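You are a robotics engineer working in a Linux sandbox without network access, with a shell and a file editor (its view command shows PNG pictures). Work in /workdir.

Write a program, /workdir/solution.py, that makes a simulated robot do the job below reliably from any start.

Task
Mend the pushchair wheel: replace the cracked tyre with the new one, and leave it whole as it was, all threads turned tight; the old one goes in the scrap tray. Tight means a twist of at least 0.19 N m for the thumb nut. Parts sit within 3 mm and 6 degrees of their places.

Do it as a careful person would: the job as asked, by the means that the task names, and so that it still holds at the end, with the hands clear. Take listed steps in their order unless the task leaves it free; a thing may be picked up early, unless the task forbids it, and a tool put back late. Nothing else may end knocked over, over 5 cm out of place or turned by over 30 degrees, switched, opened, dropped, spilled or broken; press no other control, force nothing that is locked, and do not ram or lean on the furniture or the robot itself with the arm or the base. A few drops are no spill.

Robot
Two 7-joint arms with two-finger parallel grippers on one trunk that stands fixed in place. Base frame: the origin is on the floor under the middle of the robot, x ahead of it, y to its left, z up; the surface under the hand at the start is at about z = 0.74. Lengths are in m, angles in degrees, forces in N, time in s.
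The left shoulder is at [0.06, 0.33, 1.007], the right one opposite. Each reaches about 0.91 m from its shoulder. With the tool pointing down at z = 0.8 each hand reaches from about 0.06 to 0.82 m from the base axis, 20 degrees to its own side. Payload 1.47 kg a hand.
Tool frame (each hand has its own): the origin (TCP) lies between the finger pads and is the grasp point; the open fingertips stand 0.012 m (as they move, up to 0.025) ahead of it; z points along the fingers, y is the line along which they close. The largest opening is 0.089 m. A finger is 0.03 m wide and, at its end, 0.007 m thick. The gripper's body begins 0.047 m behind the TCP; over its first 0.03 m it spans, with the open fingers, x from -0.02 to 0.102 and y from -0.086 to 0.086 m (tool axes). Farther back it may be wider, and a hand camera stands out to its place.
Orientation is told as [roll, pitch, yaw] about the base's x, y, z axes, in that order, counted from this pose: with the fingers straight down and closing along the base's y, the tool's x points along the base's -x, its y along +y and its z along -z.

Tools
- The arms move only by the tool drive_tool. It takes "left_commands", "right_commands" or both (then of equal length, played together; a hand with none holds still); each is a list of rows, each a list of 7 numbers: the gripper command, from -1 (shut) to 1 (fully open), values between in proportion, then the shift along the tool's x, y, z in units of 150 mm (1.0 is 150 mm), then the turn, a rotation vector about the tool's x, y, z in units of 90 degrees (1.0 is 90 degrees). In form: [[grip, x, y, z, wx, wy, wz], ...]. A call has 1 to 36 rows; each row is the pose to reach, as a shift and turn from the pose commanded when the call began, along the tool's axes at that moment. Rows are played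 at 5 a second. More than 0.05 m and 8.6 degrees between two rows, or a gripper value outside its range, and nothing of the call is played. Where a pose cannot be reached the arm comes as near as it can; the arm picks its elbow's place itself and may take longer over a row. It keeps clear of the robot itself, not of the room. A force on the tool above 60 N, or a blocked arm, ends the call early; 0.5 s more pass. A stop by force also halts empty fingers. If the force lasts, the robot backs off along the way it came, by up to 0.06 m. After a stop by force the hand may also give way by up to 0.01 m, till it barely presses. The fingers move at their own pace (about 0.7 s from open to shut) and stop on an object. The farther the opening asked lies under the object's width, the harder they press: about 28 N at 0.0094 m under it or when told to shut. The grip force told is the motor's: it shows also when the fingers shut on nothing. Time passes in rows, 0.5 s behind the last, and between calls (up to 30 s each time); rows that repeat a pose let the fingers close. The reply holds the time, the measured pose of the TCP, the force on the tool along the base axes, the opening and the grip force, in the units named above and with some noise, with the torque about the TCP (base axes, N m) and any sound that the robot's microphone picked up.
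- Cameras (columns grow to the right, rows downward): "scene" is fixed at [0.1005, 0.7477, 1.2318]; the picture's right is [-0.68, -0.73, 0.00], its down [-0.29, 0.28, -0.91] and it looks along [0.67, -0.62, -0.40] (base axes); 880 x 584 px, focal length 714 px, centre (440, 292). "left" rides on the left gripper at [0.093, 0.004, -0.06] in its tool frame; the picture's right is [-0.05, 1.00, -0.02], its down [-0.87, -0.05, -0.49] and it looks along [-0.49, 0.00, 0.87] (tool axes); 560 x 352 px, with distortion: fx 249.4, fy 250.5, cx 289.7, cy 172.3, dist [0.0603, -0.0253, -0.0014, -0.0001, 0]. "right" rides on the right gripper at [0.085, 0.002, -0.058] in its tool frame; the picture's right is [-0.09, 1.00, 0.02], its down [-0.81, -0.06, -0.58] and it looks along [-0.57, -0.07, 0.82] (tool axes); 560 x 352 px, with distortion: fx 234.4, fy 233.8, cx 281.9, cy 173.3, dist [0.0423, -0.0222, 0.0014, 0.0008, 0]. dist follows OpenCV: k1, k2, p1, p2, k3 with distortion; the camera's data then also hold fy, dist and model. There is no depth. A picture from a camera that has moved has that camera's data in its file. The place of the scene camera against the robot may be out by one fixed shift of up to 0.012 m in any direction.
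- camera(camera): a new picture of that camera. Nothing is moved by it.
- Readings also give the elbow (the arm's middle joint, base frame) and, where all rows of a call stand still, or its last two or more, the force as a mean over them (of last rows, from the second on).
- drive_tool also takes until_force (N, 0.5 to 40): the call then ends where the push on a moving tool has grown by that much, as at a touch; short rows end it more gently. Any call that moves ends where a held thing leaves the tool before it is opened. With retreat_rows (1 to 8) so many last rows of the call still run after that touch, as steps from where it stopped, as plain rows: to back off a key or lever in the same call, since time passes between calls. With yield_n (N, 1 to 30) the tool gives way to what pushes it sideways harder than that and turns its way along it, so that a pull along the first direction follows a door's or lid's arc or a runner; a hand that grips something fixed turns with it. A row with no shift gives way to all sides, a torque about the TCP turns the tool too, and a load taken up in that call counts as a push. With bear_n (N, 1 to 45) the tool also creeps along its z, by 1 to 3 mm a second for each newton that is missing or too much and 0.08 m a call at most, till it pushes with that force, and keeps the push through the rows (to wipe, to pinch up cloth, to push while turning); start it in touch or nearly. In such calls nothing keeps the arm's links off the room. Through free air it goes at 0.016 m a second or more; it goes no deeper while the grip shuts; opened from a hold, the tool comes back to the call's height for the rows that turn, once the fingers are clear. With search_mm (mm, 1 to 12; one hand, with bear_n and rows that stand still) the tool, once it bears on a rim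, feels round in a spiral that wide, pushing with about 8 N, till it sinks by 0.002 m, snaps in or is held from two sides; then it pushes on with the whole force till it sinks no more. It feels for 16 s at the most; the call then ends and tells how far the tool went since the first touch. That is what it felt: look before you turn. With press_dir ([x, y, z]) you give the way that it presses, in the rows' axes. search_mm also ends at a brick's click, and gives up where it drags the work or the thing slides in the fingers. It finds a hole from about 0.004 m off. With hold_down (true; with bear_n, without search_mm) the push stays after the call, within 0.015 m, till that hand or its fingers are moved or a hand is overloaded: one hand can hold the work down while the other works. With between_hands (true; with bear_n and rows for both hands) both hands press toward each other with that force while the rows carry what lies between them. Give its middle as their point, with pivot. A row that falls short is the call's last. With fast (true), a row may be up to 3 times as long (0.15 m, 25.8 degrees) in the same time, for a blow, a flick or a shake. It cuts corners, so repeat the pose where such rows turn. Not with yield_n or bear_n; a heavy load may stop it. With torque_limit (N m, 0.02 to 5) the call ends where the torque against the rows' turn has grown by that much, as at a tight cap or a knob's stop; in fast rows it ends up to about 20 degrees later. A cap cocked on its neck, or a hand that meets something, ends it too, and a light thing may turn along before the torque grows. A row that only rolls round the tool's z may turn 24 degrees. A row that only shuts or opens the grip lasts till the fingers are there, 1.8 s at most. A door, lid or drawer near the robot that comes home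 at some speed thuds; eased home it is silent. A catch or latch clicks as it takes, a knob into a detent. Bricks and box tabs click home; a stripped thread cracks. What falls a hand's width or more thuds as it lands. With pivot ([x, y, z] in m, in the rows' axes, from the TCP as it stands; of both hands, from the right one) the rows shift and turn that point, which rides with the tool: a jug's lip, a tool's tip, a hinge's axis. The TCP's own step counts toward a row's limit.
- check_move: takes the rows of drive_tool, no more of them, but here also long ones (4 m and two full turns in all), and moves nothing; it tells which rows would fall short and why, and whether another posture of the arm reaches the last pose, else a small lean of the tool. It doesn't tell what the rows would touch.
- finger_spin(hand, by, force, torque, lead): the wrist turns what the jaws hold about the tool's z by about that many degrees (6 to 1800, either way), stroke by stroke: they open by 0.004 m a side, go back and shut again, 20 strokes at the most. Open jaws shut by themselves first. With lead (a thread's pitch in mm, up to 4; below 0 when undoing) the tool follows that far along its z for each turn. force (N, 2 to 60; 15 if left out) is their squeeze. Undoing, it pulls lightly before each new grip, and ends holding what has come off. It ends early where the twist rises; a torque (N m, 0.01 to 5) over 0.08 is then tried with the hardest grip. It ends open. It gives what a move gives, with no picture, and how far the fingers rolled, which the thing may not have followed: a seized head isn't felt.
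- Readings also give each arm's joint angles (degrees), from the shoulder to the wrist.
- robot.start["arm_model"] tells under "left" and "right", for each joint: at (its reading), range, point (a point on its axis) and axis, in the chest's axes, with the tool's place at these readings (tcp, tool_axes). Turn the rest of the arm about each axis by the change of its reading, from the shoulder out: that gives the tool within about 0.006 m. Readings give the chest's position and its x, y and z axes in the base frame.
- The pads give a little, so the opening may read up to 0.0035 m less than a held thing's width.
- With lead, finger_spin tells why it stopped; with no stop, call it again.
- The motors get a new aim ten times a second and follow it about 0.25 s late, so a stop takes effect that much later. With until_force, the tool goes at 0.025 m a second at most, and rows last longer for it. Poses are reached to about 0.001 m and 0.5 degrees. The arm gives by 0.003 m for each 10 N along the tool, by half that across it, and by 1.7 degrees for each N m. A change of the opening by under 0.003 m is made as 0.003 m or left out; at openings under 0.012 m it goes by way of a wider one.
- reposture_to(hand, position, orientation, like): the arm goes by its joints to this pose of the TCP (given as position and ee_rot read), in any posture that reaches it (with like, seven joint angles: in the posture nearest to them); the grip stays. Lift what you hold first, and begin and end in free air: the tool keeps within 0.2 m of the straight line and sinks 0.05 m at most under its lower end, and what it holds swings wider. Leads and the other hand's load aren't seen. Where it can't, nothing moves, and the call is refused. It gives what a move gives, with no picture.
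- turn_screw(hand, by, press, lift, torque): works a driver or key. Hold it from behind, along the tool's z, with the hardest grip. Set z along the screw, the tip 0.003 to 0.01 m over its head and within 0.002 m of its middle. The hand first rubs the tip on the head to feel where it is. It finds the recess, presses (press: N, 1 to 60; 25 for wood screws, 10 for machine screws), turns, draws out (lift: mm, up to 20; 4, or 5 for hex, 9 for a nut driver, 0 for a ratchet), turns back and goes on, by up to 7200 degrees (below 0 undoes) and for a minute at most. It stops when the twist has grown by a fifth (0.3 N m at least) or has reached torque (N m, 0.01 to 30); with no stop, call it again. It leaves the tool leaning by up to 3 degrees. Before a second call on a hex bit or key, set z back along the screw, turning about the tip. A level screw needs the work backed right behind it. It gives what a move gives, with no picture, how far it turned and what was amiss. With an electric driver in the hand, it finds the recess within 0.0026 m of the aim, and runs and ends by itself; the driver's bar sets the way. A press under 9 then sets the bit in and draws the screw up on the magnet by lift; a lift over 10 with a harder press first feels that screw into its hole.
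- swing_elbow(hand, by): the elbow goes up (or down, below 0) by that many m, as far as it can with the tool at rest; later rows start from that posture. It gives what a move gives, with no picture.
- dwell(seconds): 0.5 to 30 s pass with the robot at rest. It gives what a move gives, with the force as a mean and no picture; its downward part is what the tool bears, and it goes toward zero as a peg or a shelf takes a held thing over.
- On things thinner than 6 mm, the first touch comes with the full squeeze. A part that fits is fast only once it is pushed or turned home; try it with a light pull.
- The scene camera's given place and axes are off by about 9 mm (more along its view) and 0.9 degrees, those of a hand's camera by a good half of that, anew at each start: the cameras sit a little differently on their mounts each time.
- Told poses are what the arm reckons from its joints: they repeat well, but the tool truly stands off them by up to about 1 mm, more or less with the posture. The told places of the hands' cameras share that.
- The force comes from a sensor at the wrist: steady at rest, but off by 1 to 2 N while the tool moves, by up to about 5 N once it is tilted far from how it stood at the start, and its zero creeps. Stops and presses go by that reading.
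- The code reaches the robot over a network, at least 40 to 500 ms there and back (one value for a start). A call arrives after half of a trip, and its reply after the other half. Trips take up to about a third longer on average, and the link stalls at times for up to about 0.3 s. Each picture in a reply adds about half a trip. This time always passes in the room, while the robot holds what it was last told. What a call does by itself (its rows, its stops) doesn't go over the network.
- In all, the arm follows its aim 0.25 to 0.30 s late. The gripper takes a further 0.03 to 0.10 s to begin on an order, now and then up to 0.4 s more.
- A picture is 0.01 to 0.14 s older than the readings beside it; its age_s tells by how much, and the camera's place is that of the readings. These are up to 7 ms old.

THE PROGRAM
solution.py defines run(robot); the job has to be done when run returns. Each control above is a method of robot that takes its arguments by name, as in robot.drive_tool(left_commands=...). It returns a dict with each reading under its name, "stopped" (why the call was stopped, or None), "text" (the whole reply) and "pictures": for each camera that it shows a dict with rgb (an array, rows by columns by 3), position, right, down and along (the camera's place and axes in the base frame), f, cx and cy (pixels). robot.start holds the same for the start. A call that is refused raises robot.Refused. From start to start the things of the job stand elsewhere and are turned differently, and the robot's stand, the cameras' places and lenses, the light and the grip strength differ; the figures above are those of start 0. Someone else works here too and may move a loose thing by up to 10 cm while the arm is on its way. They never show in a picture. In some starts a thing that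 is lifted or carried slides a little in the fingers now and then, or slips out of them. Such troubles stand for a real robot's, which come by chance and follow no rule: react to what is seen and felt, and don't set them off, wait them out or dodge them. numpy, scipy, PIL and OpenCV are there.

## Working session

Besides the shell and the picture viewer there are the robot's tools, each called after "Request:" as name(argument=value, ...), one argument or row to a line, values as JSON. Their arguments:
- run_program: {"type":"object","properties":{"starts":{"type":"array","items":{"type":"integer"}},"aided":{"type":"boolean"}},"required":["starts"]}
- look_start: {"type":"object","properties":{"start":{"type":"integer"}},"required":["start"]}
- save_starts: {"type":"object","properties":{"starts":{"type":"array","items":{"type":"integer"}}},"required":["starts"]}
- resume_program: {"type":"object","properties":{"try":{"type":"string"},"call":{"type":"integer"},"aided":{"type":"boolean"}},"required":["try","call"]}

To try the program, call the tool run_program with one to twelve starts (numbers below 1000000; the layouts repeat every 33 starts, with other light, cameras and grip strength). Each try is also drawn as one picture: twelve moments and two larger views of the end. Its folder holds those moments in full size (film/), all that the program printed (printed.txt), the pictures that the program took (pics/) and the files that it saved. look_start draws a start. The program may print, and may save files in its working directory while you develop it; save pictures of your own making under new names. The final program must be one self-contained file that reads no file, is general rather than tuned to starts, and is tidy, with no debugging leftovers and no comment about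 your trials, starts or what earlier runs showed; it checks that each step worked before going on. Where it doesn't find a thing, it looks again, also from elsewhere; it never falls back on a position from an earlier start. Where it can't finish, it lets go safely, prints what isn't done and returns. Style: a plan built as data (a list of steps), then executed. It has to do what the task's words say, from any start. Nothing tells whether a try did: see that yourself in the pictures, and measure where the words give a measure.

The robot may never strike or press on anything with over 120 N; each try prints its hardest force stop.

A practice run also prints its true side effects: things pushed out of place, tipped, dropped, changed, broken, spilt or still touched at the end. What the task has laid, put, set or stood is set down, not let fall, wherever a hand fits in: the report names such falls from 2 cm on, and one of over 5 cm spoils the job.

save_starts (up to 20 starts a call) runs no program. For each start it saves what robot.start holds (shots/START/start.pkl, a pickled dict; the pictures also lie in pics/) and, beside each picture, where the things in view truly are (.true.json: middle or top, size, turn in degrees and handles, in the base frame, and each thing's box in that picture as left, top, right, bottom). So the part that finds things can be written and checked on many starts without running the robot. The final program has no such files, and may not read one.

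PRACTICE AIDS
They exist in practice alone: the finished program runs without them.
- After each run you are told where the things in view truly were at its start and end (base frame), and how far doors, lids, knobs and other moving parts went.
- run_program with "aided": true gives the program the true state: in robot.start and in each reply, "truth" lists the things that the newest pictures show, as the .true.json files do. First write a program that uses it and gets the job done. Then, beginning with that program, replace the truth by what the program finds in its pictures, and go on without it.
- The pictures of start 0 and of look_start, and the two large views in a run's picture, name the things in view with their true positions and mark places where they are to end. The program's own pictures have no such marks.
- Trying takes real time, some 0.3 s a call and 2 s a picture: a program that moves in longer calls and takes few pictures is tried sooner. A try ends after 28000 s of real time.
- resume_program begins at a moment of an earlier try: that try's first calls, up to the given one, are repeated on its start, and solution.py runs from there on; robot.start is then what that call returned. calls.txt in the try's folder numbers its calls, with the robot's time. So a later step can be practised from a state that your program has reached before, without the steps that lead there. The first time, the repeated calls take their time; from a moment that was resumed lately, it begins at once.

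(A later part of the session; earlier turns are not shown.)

Request:
run_program(
  starts=[1000,1001,1002,1003,1004,1005,1006,1007,1008,1009,1010,1011],
)

```text
start 1000: the program ran to its end; ended at 1005 s after 317 calls; force stops 0; side effects: none; picture: runs/049_start1000/film.png
truly, at the start (base frame, m): inner rim middle [0.636, 0.375, 0.779], turned -75.0 degrees; new tyre middle [0.611, 0.549, 0.745], turned 24.0 degrees; outer rim middle [0.636, 0.375, 0.806], turned -75.0 degrees; hub cap middle [0.636, 0.375, 0.843], turned -75.0 degrees; cracked tyre middle [0.636, 0.375, 0.789], turned -75.0 degrees; scrap top [0.707, 0.134, 0.734], turned -112.0 degrees
truly, at the end (base frame, m): inner rim middle [0.636, 0.375, 0.779], turned -75.0 degrees; new tyre middle [0.636, 0.375, 0.789], turned 6.0 degrees; outer rim middle [0.636, 0.374, 0.806], turned -74.0 degrees; hub cap middle [0.636, 0.375, 0.843], turned -74.0 degrees; cracked tyre middle [0.709, 0.135, 0.749], turned -97.0 degrees; scrap top [0.707, 0.134, 0.734], turned -112.0 degrees
Trying to fit the thumb nut and turn it tight: the thumb nut is no longer where it was
The wheel is mended, and the cracked tyre lies in the scrap tray.

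start 1001: the program ran to its end; ended at 873 s after 304 calls; force stops 0; side effects: none; picture: runs/049_start1001/film.png
truly, at the start (base frame, m): inner rim middle [0.643, 0.123, 0.79], turned -85.0 degrees; new tyre middle [0.658, -0.128, 0.756], turned 109.0 degrees; outer rim middle [0.643, 0.123, 0.817], turned -85.0 degrees; hub cap middle [0.643, 0.123, 0.854], turned -85.0 degrees; cracked tyre middle [0.643, 0.123, 0.8], turned -85.0 degrees; scrap top [0.637, 0.331, 0.745], turned -57.0 degrees; scrap tray middle [0.637, 0.331, 0.755], turned -57.0 degrees
truly, at the end (base frame, m): inner rim middle [0.643, 0.123, 0.79], turned -85.0 degrees; new tyre middle [0.643, 0.123, 0.8], turned 156.0 degrees; outer rim middle [0.643, 0.123, 0.817], turned -85.0 degrees; hub cap middle [0.643, 0.123, 0.854], turned -86.0 degrees; cracked tyre middle [0.637, 0.331, 0.76], turned -105.0 degrees; scrap top [0.638, 0.331, 0.745], turned -57.0 degrees
The wheel is mended, and the cracked tyre lies in the scrap tray.

start 1002: the program ran to its end; ended at 865 s after 312 calls; force stops 0; side effects: none; picture: runs/049_start1002/film.png
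truly, at the start (base frame, m): new tyre middle [0.62, -0.285, 0.752], turned -26.0 degrees; outer rim middle [0.649, -0.078, 0.813], turned -96.0 degrees; hub cap middle [0.649, -0.078, 0.85], turned -96.0 degrees; cracked tyre middle [0.649, -0.078, 0.796], turned -96.0 degrees; scrap top [0.677, 0.082, 0.741], turned -97.0 degrees
truly, at the end (base frame, m): new tyre middle [0.649, -0.078, 0.796], turned -10.0 degrees; outer rim middle [0.649, -0.078, 0.813], turned -98.0 degrees; hub cap middle [0.649, -0.078, 0.85], turned -96.0 degrees; cracked tyre middle [0.678, 0.082, 0.756], turned -107.0 degrees; scrap top [0.677, 0.082, 0.741], turned -97.0 degrees
Trying to fit the thumb nut and turn it tight: the thumb nut is no longer where it was
The wheel is mended, and the cracked tyre lies in the scrap tray.

start 1003: the program ran to its end; ended at 1026 s after 365 calls; force stops 0; side effects: none; picture: runs/049_start1003/film.png
truly, at the start (base frame, m): inner rim middle [0.662, 0.171, 0.796], turned -83.0 degrees; new tyre middle [0.498, 0.35, 0.762], turned 165.0 degrees; outer rim middle [0.662, 0.171, 0.823], turned -83.0 degrees; hub cap middle [0.662, 0.171, 0.86], turned -83.0 degrees; cracked tyre middle [0.662, 0.171, 0.806], turned -83.0 degrees; scrap top [0.734, -0.083, 0.751], turned -100.0 degrees
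truly, at the end (base frame, m): new tyre middle [0.661, 0.171, 0.806], turned -158.0 degrees; outer rim middle [0.662, 0.171, 0.823], turned -83.0 degrees; hub cap middle [0.662, 0.171, 0.86], turned -84.0 degrees; cracked tyre middle [0.734, -0.084, 0.766], turned 39.0 degrees; scrap top [0.735, -0.083, 0.751], turned -100.0 degrees
The wheel is mended, and the cracked tyre lies in the scrap tray.

start 1004: the program ran to its end; ended at 835 s after 306 calls; force stops 0; side effects: none; picture: runs/049_start1004/film.png
truly, at the start (base frame, m): inner rim middle [0.644, 0.162, 0.798], turned -81.0 degrees; new tyre middle [0.554, 0.37, 0.764], turned -75.0 degrees; outer rim middle [0.644, 0.162, 0.825], turned -81.0 degrees; hub cap middle [0.644, 0.162, 0.862], turned -81.0 degrees; cracked tyre middle [0.644, 0.162, 0.808], turned -81.0 degrees; scrap top [0.63, -0.107, 0.753], turned -70.0 degrees; scrap tray middle [0.63, -0.107, 0.763], turned -70.0 degrees
truly, at the end (base frame, m): inner rim middle [0.644, 0.162, 0.798], turned -81.0 degrees; new tyre middle [0.645, 0.162, 0.808], turned -46.0 degrees; outer rim middle [0.644, 0.162, 0.825], turned -81.0 degrees; hub cap middle [0.644, 0.162, 0.862], turned -81.0 degrees; cracked tyre middle [0.629, -0.107, 0.768], turned -112.0 degrees; scrap top [0.63, -0.107, 0.753], turned -70.0 degrees
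The wheel is mended, and the cracked tyre lies in the scrap tray.

start 1005: the program ran to its end; ended at 891 s after 315 calls; force stops 0; side effects: none; picture: runs/049_start1005/film.png
truly, at the start (base frame, m): new tyre middle [0.592, 0.326, 0.762], turned -85.0 degrees; outer rim middle [0.644, 0.146, 0.823], turned -85.0 degrees; hub cap middle [0.644, 0.146, 0.86], turned -85.0 degrees; cracked tyre middle [0.644, 0.146, 0.806], turned -85.0 degrees; scrap top [0.636, -0.054, 0.751], turned -111.0 degrees; scrap tray middle [0.636, -0.054, 0.761], turned -111.0 degrees
truly, at the end (base frame, m): new tyre middle [0.644, 0.147, 0.806], turned -51.0 degrees; outer rim middle [0.644, 0.147, 0.823], turned -83.0 degrees; hub cap middle [0.644, 0.146, 0.86], turned -88.0 degrees; cracked tyre middle [0.637, -0.054, 0.766], turned -81.0 degrees; scrap top [0.636, -0.054, 0.751], turned -111.0 degrees
Trying to take the outer rim off: the left arm did not arrive: stopped in row 8 (left hand): the held thing left the tool; the commanded pose is now the measured one
The wheel is mended, and the cracked tyre lies in the scrap tray.

start 1006: the program ran to its end; ended at 914 s after 307 calls; force stops 0; side effects: none; picture: runs/049_start1006/film.png
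truly, at the start (base frame, m): new tyre middle [0.655, -0.006, 0.751], turned -115.0 degrees; outer rim middle [0.625, 0.243, 0.812], turned -81.0 degrees; hub cap middle [0.625, 0.243, 0.849], turned -81.0 degrees; cracked tyre middle [0.625, 0.243, 0.795], turned -81.0 degrees; scrap top [0.603, 0.462, 0.74], turned -85.0 degrees
truly, at the end (base frame, m): new tyre middle [0.625, 0.243, 0.795], turned -86.0 degrees; outer rim middle [0.626, 0.243, 0.812], turned -80.0 degrees; hub cap middle [0.625, 0.243, 0.849], turned -80.0 degrees; cracked tyre middle [0.607, 0.46, 0.755], turned -58.0 degrees; scrap top [0.604, 0.462, 0.74], turned -85.0 degrees
The wheel is mended, and the cracked tyre lies in the scrap tray.

start 1007: the program ran to its end; ended at 1002 s after 312 calls; force stops 0; side effects: none; picture: runs/049_start1007/film.png
truly, at the start (base frame, m): inner rim middle [0.635, 0.159, 0.794], turned -92.0 degrees; new tyre middle [0.637, 0.371, 0.76], turned -25.0 degrees; outer rim middle [0.635, 0.159, 0.821], turned -92.0 degrees; hub cap middle [0.635, 0.159, 0.858], turned -92.0 degrees; cracked tyre middle [0.635, 0.159, 0.804], turned -92.0 degrees; scrap top [0.649, -0.067, 0.749], turned -73.0 degrees
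truly, at the end (base frame, m): new tyre middle [0.635, 0.159, 0.804], turned -46.0 degrees; outer rim middle [0.635, 0.159, 0.821], turned -91.0 degrees; hub cap middle [0.635, 0.159, 0.858], turned -92.0 degrees; cracked tyre middle [0.649, -0.068, 0.764], turned -131.0 degrees; scrap top [0.649, -0.067, 0.749], turned -73.0 degrees
Trying to fit the hub cap and press it home: the hub cap is no longer where it was
The wheel is mended, and the cracked tyre lies in the scrap tray.

start 1008: the program ran to its end; ended at 941 s after 307 calls; force stops 0; side effects: none; picture: runs/049_start1008/film.png
truly, at the start (base frame, m): new tyre middle [0.57, 0.314, 0.755], turned 42.0 degrees; outer rim middle [0.618, 0.084, 0.816], turned -89.0 degrees; hub cap middle [0.618, 0.084, 0.853], turned -89.0 degrees; cracked tyre middle [0.618, 0.084, 0.799], turned -89.0 degrees; scrap top [0.635, -0.138, 0.744], turned -89.0 degrees; scrap tray middle [0.635, -0.138, 0.754], turned -89.0 degrees
truly, at the end (base frame, m): new tyre middle [0.619, 0.084, 0.799], turned 71.0 degrees; outer rim middle [0.618, 0.084, 0.816], turned -88.0 degrees; hub cap middle [0.618, 0.084, 0.853], turned -94.0 degrees; cracked tyre middle [0.636, -0.138, 0.759], turned -133.0 degrees; scrap top [0.635, -0.138, 0.744], turned -89.0 degrees
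The wheel is mended, and the cracked tyre lies in the scrap tray.

start 1009: the program ran to its end; ended at 1045 s after 318 calls; force stops 0; side effects: none; picture: runs/049_start1009/film.png
truly, at the start (base frame, m): new tyre middle [0.631, 0.311, 0.751], turned -100.0 degrees; outer rim middle [0.658, 0.159, 0.812], turned -77.0 degrees; hub cap middle [0.658, 0.159, 0.849], turned -77.0 degrees; cracked tyre middle [0.658, 0.159, 0.795], turned -77.0 degrees; scrap top [0.681, -0.082, 0.74], turned -64.0 degrees; scrap tray middle [0.681, -0.082, 0.75], turned -64.0 degrees
truly, at the end (base frame, m): new tyre middle [0.658, 0.159, 0.795], turned -115.0 degrees; outer rim middle [0.658, 0.159, 0.812], turned -77.0 degrees; hub cap middle [0.658, 0.159, 0.849], turned -78.0 degrees; cracked tyre middle [0.68, -0.083, 0.755], turned -105.0 degrees; scrap top [0.681, -0.082, 0.74], turned -64.0 degrees
Trying to fit the hub cap and press it home: the hub cap is no longer where it was
The wheel is mended, and the cracked tyre lies in the scrap tray.

start 1010: the program ran to its end; ended at 944 s after 312 calls; force stops 0; side effects: none; picture: runs/049_start1010/film.png
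truly, at the start (base frame, m): new tyre middle [0.702, 0.378, 0.756], turned -63.0 degrees; outer rim middle [0.695, 0.116, 0.817], turned -94.0 degrees; hub cap middle [0.695, 0.116, 0.854], turned -94.0 degrees; cracked tyre middle [0.695, 0.116, 0.8], turned -94.0 degrees; scrap top [0.661, -0.085, 0.745], turned -90.0 degrees; scrap tray middle [0.661, -0.085, 0.755], turned -90.0 degrees
truly, at the end (base frame, m): new tyre middle [0.694, 0.116, 0.8], turned -96.0 degrees; outer rim middle [0.695, 0.116, 0.817], turned -93.0 degrees; hub cap middle [0.695, 0.116, 0.854], turned -93.0 degrees; cracked tyre middle [0.662, -0.086, 0.76], turned -129.0 degrees; scrap top [0.661, -0.085, 0.745], turned -90.0 degrees
Trying to fit the hub cap and press it home: the hub cap is no longer where it was
The wheel is mended, and the cracked tyre lies in the scrap tray.

start 1011: the program ran to its end; ended at 955 s after 319 calls; force stops 0; side effects: none; picture: runs/049_start1011/film.png
truly, at the start (base frame, m): new tyre middle [0.503, -0.362, 0.752], turned 87.0 degrees; outer rim middle [0.609, -0.168, 0.813], turned -90.0 degrees; hub cap middle [0.609, -0.168, 0.85], turned -90.0 degrees; cracked tyre middle [0.609, -0.168, 0.796], turned -90.0 degrees; scrap top [0.558, 0.098, 0.741], turned -90.0 degrees; scrap tray middle [0.558, 0.098, 0.751], turned -90.0 degrees
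truly, at the end (base frame, m): new tyre middle [0.609, -0.167, 0.796], turned 132.0 degrees; outer rim middle [0.609, -0.168, 0.813], turned -91.0 degrees; hub cap middle [0.609, -0.168, 0.85], turned -90.0 degrees; cracked tyre middle [0.56, 0.097, 0.756], turned -85.0 degrees; scrap top [0.558, 0.099, 0.741], turned -90.0 degrees
Trying to fit the thumb nut and turn it tight: the thumb nut is no longer where it was
The wheel is mended, and the cracked tyre lies in the scrap tray.
```

```bash
cd /workdir && mkdir -p dev/bak8 && cp solution.py dev/bak8/solution_final_049.py && wc -l solution.py && md5sum solution.py && ls runs | tail -15 && ls runs/049_start1005
```

```text
1609 solution.py
f5a1c060286e6272a8dad5dc5c8c3d48  solution.py
048_start176
048_start177
048_start178
049_start1000
049_start1001
049_start1002
049_start1003
049_start1004
049_start1005
049_start1006
049_start1007
049_start1008
049_start1009
049_start1010
049_start1011
calls.txt
film
film.png
pics
printed.txt
solution.py
```

```bash
cd /workdir && sed -n 1,420p solution.py
```

```text
"""Mends the pushchair wheel: strips it, swaps the tyre and builds it up again.

Lengths are in metres and angles in degrees, unless they are rotation vectors. A thing's "foot" is the
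middle of its underside.
"""
from collections import namedtuple
from dataclasses import dataclass, replace
from itertools import product

import cv2
import numpy as np
from scipy.ndimage import binary_opening, distance_transform_edt
from scipy.spatial.transform import Rotation

# ---------------------------------------------------------------- geometry

UP = np.array([0.0, 0.0, 1.0])
UPRIGHT = np.eye(3)
TOOL_DOWN = np.diag([-1.0, 1.0, -1.0])


class Trouble(Exception):
    """A step did not work out."""


def unit(vectors):
    return vectors / np.maximum(np.linalg.norm(vectors, axis=-1, keepdims=True), 1e-12)


def turned(rotation_vector):
    return Rotation.from_rotvec(rotation_vector).as_matrix()


def tool_axes(angles):
    return Rotation.from_euler("xyz", angles, degrees=True).as_matrix() @ TOOL_DOWN


def heading(degrees):
    return np.array([np.cos(np.radians(degrees)), np.sin(np.radians(degrees)), 0.0])


def bearing(vector):
    return float(np.degrees(np.arctan2(vector[1], vector[0])))


def wrap(angle, period=360.0):
    return (angle + period / 2) % period - period / 2


def apart(a, b):
    """The level distance between places."""
    return np.linalg.norm(np.asarray(a)[..., :2] - np.asarray(b)[..., :2], axis=-1)


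def at_height(place, z):
    return np.array([place[0], place[1], z])


def lean(axes):
    return float(np.degrees(np.arccos(np.clip(axes[2, 2], -1, 1))))


def tipped(toward, degrees):
    """The turn that tips the z axis toward a bearing."""
    return turned(np.radians(degrees) * heading(toward + 90))


def spun(degrees):
    return turned(np.radians(degrees) * UP)


def level_grid(middle, reach, pitch, levels=(0.0,)):
    steps = np.arange(-round(reach / pitch), round(reach / pitch) + 1) * pitch
    return middle + np.stack(np.meshgrid(steps, steps, levels, indexing="ij"), -1).reshape(-1, 3)


def ring(radius, height, count, phase=0.0):
    angles = phase + np.linspace(0, 2 * np.pi, count, endpoint=False)
    return np.stack([radius * np.cos(angles), radius * np.sin(angles), np.full(count, height)], -1)


def ray_radii(points, eye, bottom, top):
    """How near to and how far from the z axis the lines of sight run between two heights."""
    ray = eye - points
    rise = np.where(np.abs(ray[:, 2]) < 1e-9, 1e-9, ray[:, 2])
    a, b = (bottom - points[:, 2]) / rise, (top - points[:, 2]) / rise
    enter, leave = np.clip(np.minimum(a, b), 0, 1), np.clip(np.maximum(a, b), 0, 1)
    nearest = -(points[:, :2] * ray[:, :2]).sum(-1) / np.maximum((ray[:, :2] ** 2).sum(-1), 1e-12)
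    radii = [np.linalg.norm(points[:, :2] + t[:, None] * ray[:, :2], axis=-1)
             for t in (np.clip(nearest, enter, leave), enter, leave)]
    crosses = leave - enter > 1e-4
    return np.where(crosses, radii[0], np.inf), np.where(crosses, np.maximum(radii[1], radii[2]), 0.0)


def room_at(points, drums):
    """How far points lie from the nearest of some upright drums, given as rows of x, y, top, radius and bottom."""
    over_or_under = np.maximum(points[:, 2:] - drums[:, 2], drums[:, 4] - points[:, 2:])
    return np.maximum(apart(points[:, None], drums) - drums[:, 3], over_or_under).min(1, initial=1)

# ---------------------------------------------------------------- arms

FULL_GAP = 0.089
HAND_LENGTH = 0.247
PAD_DEPTH = 0.02  # ahead of the TCP, where the parts are pinched
SHOULDERS = {"left": np.array([0.06, 0.33, 1.007]), "right": np.array([0.06, -0.33, 1.007])}
FEELING_OPTIONS = {"until_force", "bear_n"}

Posture = namedtuple("Posture", "place joints")  # the left hand's place, pointing down, and the first six joints
READY = Posture((0.48, 0.14, 1.1), (25, 3, 0, 88, 0, 85))
ASIDE = Posture((0.36, 0.33, 1.24), (-28, -26, 17, 94, 8, 111))  # the elbow tucked in from what may stand beside it


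def tip_length(gap):
    """How far the fingertips stand ahead of the TCP at this opening."""
    return float(np.interp(gap, [0, 0.02, 0.03, 0.045, 0.06, 0.089],
                           [0.0248, 0.0257, 0.0253, 0.0241, 0.0217, 0.0128]))


def hand_underside(gap):
    """Points on the fingers as they close, the gripper's body, its camera and the wrist, in the tool's axes."""
    finger = {0.025: (-0.008, -0.004, 0, 0.012), 0.005: (0, 0.018), -0.015: (0.03, 0.045)}  # z: outside the pad
    fingers = [(x, side * (gap / 2 + outside), z) for x in np.linspace(-0.015, 0.015, 5) for side in (-1, 1)
               for z in finger for outside in finger[z]]
    body = [(x, y, -0.045) for x in np.linspace(-0.025, 0.06, 5) for y in np.linspace(-0.086, 0.086, 9)]
    camera = [(x, y, -0.04) for x in (0.08, 0.1, 0.12) for y in np.linspace(-0.04, 0.04, 5)]
    return np.vstack([fingers + body + camera] + [ring(0.045, z, 8) for z in (-0.09, -0.13, -0.17)])


class Arm:
    """One arm, moved to poses in the base frame: a place and [roll, pitch, yaw], the yaw unwrapped."""

    def __init__(self, robot, side, readings):
        self.robot, self.side, self.readings = robot, side, readings
        self.shoulder = SHOULDERS[side]
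        self.mirror = 1 if side == "left" else -1
        self.grip, self.hold = 1.0, None
        self.mount = np.zeros(6)
        self.sound = ""
        self.caution = 0.0  # taken off the reach, after a place has proved too far
        self.resync()

    def read(self, name):
        return np.array(self.readings[f"{self.side}_{name}"], float)

    @property
    def place(self):
        return self.read("position")

    @property
    def axes(self):
        return tool_axes(self.read("ee_rot"))

    @property
    def gap(self):
        return float(self.read("finger_gap"))

    @property
    def yaw(self):
        return float(self.aim_angles[2])

    def azimuth(self, place):
        return bearing(place - self.shoulder)

    def spare_reach(self, places, z):
        """How much farther out than these places the hand could go at this height, pointing down."""
        wrist_rise = z + HAND_LENGTH - self.shoulder[2]
        return 0.076 + np.sqrt(max(0.649 ** 2 - wrist_rise ** 2, 0.0)) - apart(places, self.shoulder) - self.caution

    def spare_leaning(self, place, angles, z):
        """The same for a hand that leans."""
        return self.spare_reach(place - HAND_LENGTH * tool_axes(angles)[:, 2], z) - 0.0005 * np.hypot(*angles[:2])

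    def drawn_in(self, place, spare):
        """The nearest place that leaves the arm this much reach to spare, and does not fold it back."""
        outward = max(min(self.spare_reach(place, place[2]) - spare, 0), 0.3 - apart(place, self.shoulder))
        return place + outward * heading(self.azimuth(place))

    def nearest_reached(self, place):
        """The nearest place that the hand reaches pointing down, without the arm crossing the other."""
        return self.drawn_in(np.clip(place, self.shoulder + [0.24, -0.46, -1], self.shoulder + [1, 0.46, 1]), 0.008)

    def resync(self):
        """Takes the measured pose for the commanded one; the last joint tells which turn the yaw is in."""
        self.aim, self.aim_angles, self.arrivals = self.place, self.read("ee_rot"), 0
        guess = self.azimuth(self.aim) + self.mirror * self.read("joint angles")[6] - 180
        self.aim_angles[2] = guess + wrap(self.aim_angles[2] - guess)

    def call(self, control, **arguments):
        reply = getattr(self.robot, control)(**arguments)
        self.readings.update(reply)
        self.sound = next((line for line in reply["text"].splitlines() if line.startswith("heard")), self.sound)
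        return reply

    def last_heard(self, sound):
        return sound in self.sound

    def play(self, poses, **options):
        """Plays (place, angles) rows. Returns why they were stopped, which only rows that feel may be."""
        axes = tool_axes(self.aim_angles)
        rows = []
        for place, angles in poses:
            turn = Rotation.from_matrix(axes.T @ tool_axes(angles)).as_rotvec(degrees=True)
            rows.append([float(v) for v in (self.grip, *(axes.T @ (place - self.aim) / 0.15), *(turn / 90))])
        stopped = self.call("drive_tool", **{f"{self.side}_commands": rows}, **options)["stopped"]
        feeling, way = FEELING_OPTIONS & set(options), np.linalg.norm(poses[-1][0] - self.aim)
        self.aim, self.aim_angles = poses[-1]
        miss = self.place - self.aim
        if stopped or "bear_n" in options or (not feeling and np.linalg.norm(miss) > 0.015):
            self.resync()
            if not feeling:
                self.caution = self.caution if stopped else min(self.caution + 0.01, 0.04)
                raise Trouble(f"the {self.side} arm did not arrive: {stopped or 'the place is out of reach'}")
        elif way > 0.005 and not feeling:
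            # Rows count from the commanded pose, which a stop loses: the mean miss since then restores it.
            self.arrivals += 1
            self.aim = self.aim + miss / self.arrivals
            self.aim_angles = self.aim_angles + wrap(self.read("ee_rot") - self.aim_angles) / self.arrivals
        return stopped

    def move(self, *places, angles=None, gap=None, step=0.04, rest=0, **options):
        """Goes along straight lines through the places, turning on the way to the first."""
        if gap is not None:
            self.grip = float(np.clip(2 * gap / FULL_GAP - 1, -1, 1))
        angles = self.aim_angles if angles is None else np.array(angles, float)
        poses = [(self.aim, self.aim_angles)]
        for place in places or [self.aim]:
            start, start_angles = poses[-1]
            way, turn = place - start, angles - start_angles
            count = int(max(1, np.ceil(np.linalg.norm(way) / step), np.ceil(np.abs(turn).sum() / 8)))
            poses += [(start + way * k / count, start_angles + turn * k / count) for k in [*range(1, count + 1), count]]
        poses = poses[1:-1] + [poses[-1]] * rest
        while poses:
            count = 1
            while count < min(36, len(poses)) and np.abs(poses[count][1] - self.aim_angles).sum() < 170:
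                count += 1
            stopped = self.play(poses[:count], **options)
            if stopped:
                return stopped
            poses = poses[count:]
        return None

    def raise_elbow(self):
        """Brings an elbow that has strayed sideways back over the line from the shoulder to the hand."""
        if abs(np.cross(heading(self.azimuth(self.place)), self.read("elbow") - self.shoulder)[2]) > 0.04:
            self.call("swing_elbow", hand=self.side, by=0.2)

    def assume(self, posture):
        """Goes to a posture by the joints, which also frees those that have run to their ends."""
        place = np.multiply(posture.place, [1, self.mirror, 1])
        if np.linalg.norm(self.place - place) > 0.005:
            self.call("reposture_to", hand=self.side, position=place.tolist(),
                      orientation=[0, 0, self.azimuth(place) - 30], like=[*posture.joints, self.mirror * 150])
            self.resync()

    def feel_down(self, lowest, force=3.0, step=0.002):
        """Sinks straight onto a place. Returns whether something was touched on the way."""
        over = at_height(lowest, max(self.aim[2], lowest[2]))
        return bool(self.move(over, lowest, step=step, until_force=force))

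    def spin(self, **options):
        """Turns what lies between the jaws, stroke by stroke. Returns why that ended, if it ended early."""
        stopped = self.call("finger_spin", hand=self.side, **options)["stopped"]
        self.resync()
        self.grip = -1.0 if self.read("finger_force") > 5 else 2 * self.gap / FULL_GAP - 1
        return stopped or ""


# ---------------------------------------------------------------- seeing

Sighting = namedtuple("Sighting", "share foot axes")
UNSEEN = Sighting(0.0, None, None)
SURE, FAIR = 0.6, 0.45  # the share of a contour that has to lie on edges: anywhere, and in a known place
ROUGH = [0.01, 0.01, 0.01, 0, 0, 0]  # the slack of a first fit
EDGE_ON = 0.3  # what faces the camera less than this looks like any pair of lines
NEAR, FAR = (5, 3, 2, 1.5), (12, 8, 5, 3, 2, 1.5, 1.5)  # how many pixels off a contour edges are sought, round by round


def sample(image, pixels, border=cv2.BORDER_REPLICATE):
    flat = np.clip(pixels, -9, 2000).astype(np.float32).reshape(-1, 2)
    grid = np.resize(flat, (len(flat) // 1000 + 1, 1000, 2))
    values = cv2.remap(image, grid, None, cv2.INTER_LINEAR, borderMode=border)
    return values.reshape(-1, *image.shape[2:])[:len(flat)].reshape(pixels.shape[:-1] + image.shape[2:])


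def doubled(directions):
    """Unit vectors at twice the angles, so that opposite directions become the same."""
    x, y = directions.T
    return np.stack([x * x - y * y, 2 * x * y], -1)


class View:
    """A picture with its camera and, for a hand's camera, the pose and the opening of that hand."""

    def __init__(self, picture, hand=None, mount=np.zeros(6)):
        self.picture, self.hand, self.tyre_in_hand = picture, hand, None
        self.rgb = np.asarray(picture["rgb"], np.float32)
        red, green, blue = np.moveaxis(cv2.GaussianBlur(self.rgb, (0, 0), 0.7), -1, 0)
        self.channels = np.dstack([(red + green + blue) / 3, 0.9 * (red - green), 0.9 * ((red + green) / 2 - blue)])
        u, _, v = np.linalg.svd(np.array([picture["right"], picture["down"], picture["along"]], float))
        self.told_axes = u @ v
        self.directions = self.edge_directions(0.8)
        self.remount(mount)

    def remount(self, mount):
        """Corrects the told camera by a shift and a turn in its own axes."""
        self.shift = self.told_axes.T @ mount[:3]
        self.position = self.picture["position"] + self.shift
        self.axes = turned(mount[3:]) @ self.told_axes

    def project(self, points):
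        local = (points - self.position) @ self.axes.T
        depth = np.maximum(local[..., 2], 1e-3)
        x, y = local[..., 0] / depth, local[..., 1] / depth
        if "dist" in self.picture:
            k1, k2, p1, p2 = self.picture["dist"][:4]
            r2 = np.minimum(x * x + y * y, 2.5)
            radial = 1 + k1 * r2 + k2 * r2 * r2
            x, y = (x * radial + 2 * p1 * x * y + p2 * (r2 + 2 * x * x),
                    y * radial + p1 * (r2 + 2 * y * y) + 2 * p2 * x * y)
        f = self.picture["f"]
        return np.stack([f * x + self.picture["cx"], self.picture.get("fy", f) * y + self.picture["cy"]], -1) - 0.5

    def normals(self, points, tangents):
        return unit(self.project(points + 1e-4 * tangents) - self.project(points)) @ [[0, 1], [-1, 0]]

    def facing(self, feet, axes):
        """How squarely things in this attitude show their top (1) or their underside (-1)."""
        return unit(self.position - feet) @ axes[:, 2]

    def shows(self, points):
        """Which points lie in the picture, and behind neither the fingers nor a tyre that they hold."""
        pixels = self.project(points)
        height, width = self.rgb.shape[:2]
        seen = ((pixels >= 3) & (pixels <= [width - 4, height - 4])).all(-1)
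        if self.hand:
            place, axes, gap = self.hand
            start, eye = (points - place) @ axes, (self.position - place) @ axes
            inverse = 1 / (eye - start + 1e-12)
            for side in (-1, 1):
                for wide, inner, outer, short in ((0.0165, -0.0003, 0.010, -0.001), (0.0165, -0.0003, 0.018, 0.008),
                                                  (0.019, -0.012, 0.045, 0.042)):
                    a = (np.array([-wide, side * (gap / 2 + inner), -0.06]) - start) * inverse
                    b = (np.array([wide, side * (gap / 2 + outer), tip_length(gap) - short]) - start) * inverse
                    enter, leave = np.minimum(a, b).max(-1), np.maximum(a, b).min(-1)
                    seen &= ~((leave > enter) & (leave > 0) & (enter < 1))
        if self.tyre_in_hand:
            foot, axes = self.tyre_in_hand
            near, far = ray_radii((points - foot) @ axes, (self.position - foot) @ axes, 0, 0.03)
            seen &= (near > 0.072) | (far < 0.048)
        return seen

    def coloured(self, hue=(-180, 180), saturation=(0, 1), value=(0, 1)):
        """A mask of the pixels whose colour lies in these ranges."""
        h, s, v = np.moveaxis(cv2.cvtColor(cv2.GaussianBlur(self.rgb, (0, 0), 1) / 255, cv2.COLOR_RGB2HSV), -1, 0)
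        inside = [(low <= x) & (x <= high) for x, (low, high) in ((wrap(h), hue), (s, saturation), (v, value))]
        return np.all(inside, axis=0).astype(np.float32)

    def edge_directions(self, blur):
        """Per pixel, the doubled direction across the edge, short where the edge is faint."""
        across, down = (cv2.Sobel(self.channels, cv2.CV_32F, *order, scale=1 / 8) for order in ((1, 0), (0, 1)))
        tensor = np.dstack([(across ** 2 - down ** 2).sum(-1), (2 * across * down).sum(-1)])
        tensor = cv2.GaussianBlur(tensor, (0, 0), blur)
        return tensor / (np.linalg.norm(tensor, axis=-1, keepdims=True) + 4.0)

    def find_edges(self, pixels, normals, span):
        """Per pixel, of the strongest colour edge along its normal: how far off, how strong, how well in line."""
        offsets = np.arange(-span - 1.0, span + 1.01, 0.5)
        along = normals @ [[0, 1], [-1, 0]]
        lines = pixels[:, None] + offsets[None, :, None] * normals[:, None]
        profile = sum(sample(self.channels, lines + k * along[:, None]) for k in (-1, 0, 1)) / 3
        slope = np.linalg.norm(profile[:, 2:] - profile[:, :-2], axis=-1)
        offsets, middle, before, after = offsets[2:-2], slope[:, 1:-1], slope[:, :-2], slope[:, 2:]
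        peaks = (middle >= before) & (middle > after)
        rows, best = np.arange(len(pixels)), np.argmax(peaks * middle * np.exp(-0.7 * (offsets / span) ** 2), 1)
        a, b, c = before[rows, best], middle[rows, best], after[rows, best]
        found = offsets[best] + np.clip(0.25 * (a - c) / np.minimum(a - 2 * b + c, -1e-6), -0.25, 0.25)
        in_line = (unit(sample(self.directions, pixels + found[:, None] * normals)) * doubled(normals)).sum(-1)
        return found, b * peaks[rows, best], in_line


@dataclass(frozen=True, eq=False)
class Round:
    """A turned shape in its own axes, with its foot at the origin.

    core and circles are (radius, height): where its colour shows, and its edges. drums, which hide what
    lies behind them, and the bore are (radius, bottom, top). tread is (ring radius, tube radius, height).
    """

    core: tuple
    circles: list
    drums: list = ()
    bore: tuple = None
    tread: tuple = None

    @property
    def face(self):
        return ring(*self.core, 8)

    def contour(self, eye):
        """Points and tangents of the edges that an eye at this place sees."""
        points, tangents = [], []
        facing = np.arctan2(eye[1], eye[0])
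        for radius, height in self.circles:
            out = ring(1.0, 0.0, int(24 + 1200 * radius), facing)
            points.append(radius * out + height * UP)
            tangents.append(np.cross(UP, out))
        for radius, bottom, top in self.drums:
            spread = np.arccos(min(1.0, radius / max(np.hypot(eye[0], eye[1]), 1e-9)))
            heights = np.arange(bottom + 0.002, top - 0.001, 0.002)
            if spread > 0.8 and (radius, bottom) in self.circles:
                for angle in (facing - spread, facing + spread):
                    points.append(radius * heading(np.degrees(angle)) + heights[:, None] * UP)
                    tangents.append(np.tile(UP, (len(heights), 1)))
        inner = sum(map(len, points))
        if self.tread:
            radius, tube, height = self.tread
            out = ring(1.0, 0.0, 110)
            sight = eye - radius * out - height * UP
            across, upward = (sight * out).sum(-1), sight[:, 2]
            graze = np.arctan2(upward, across) - np.arccos(np.minimum(1.0, tube / np.hypot(across, upward)))
```

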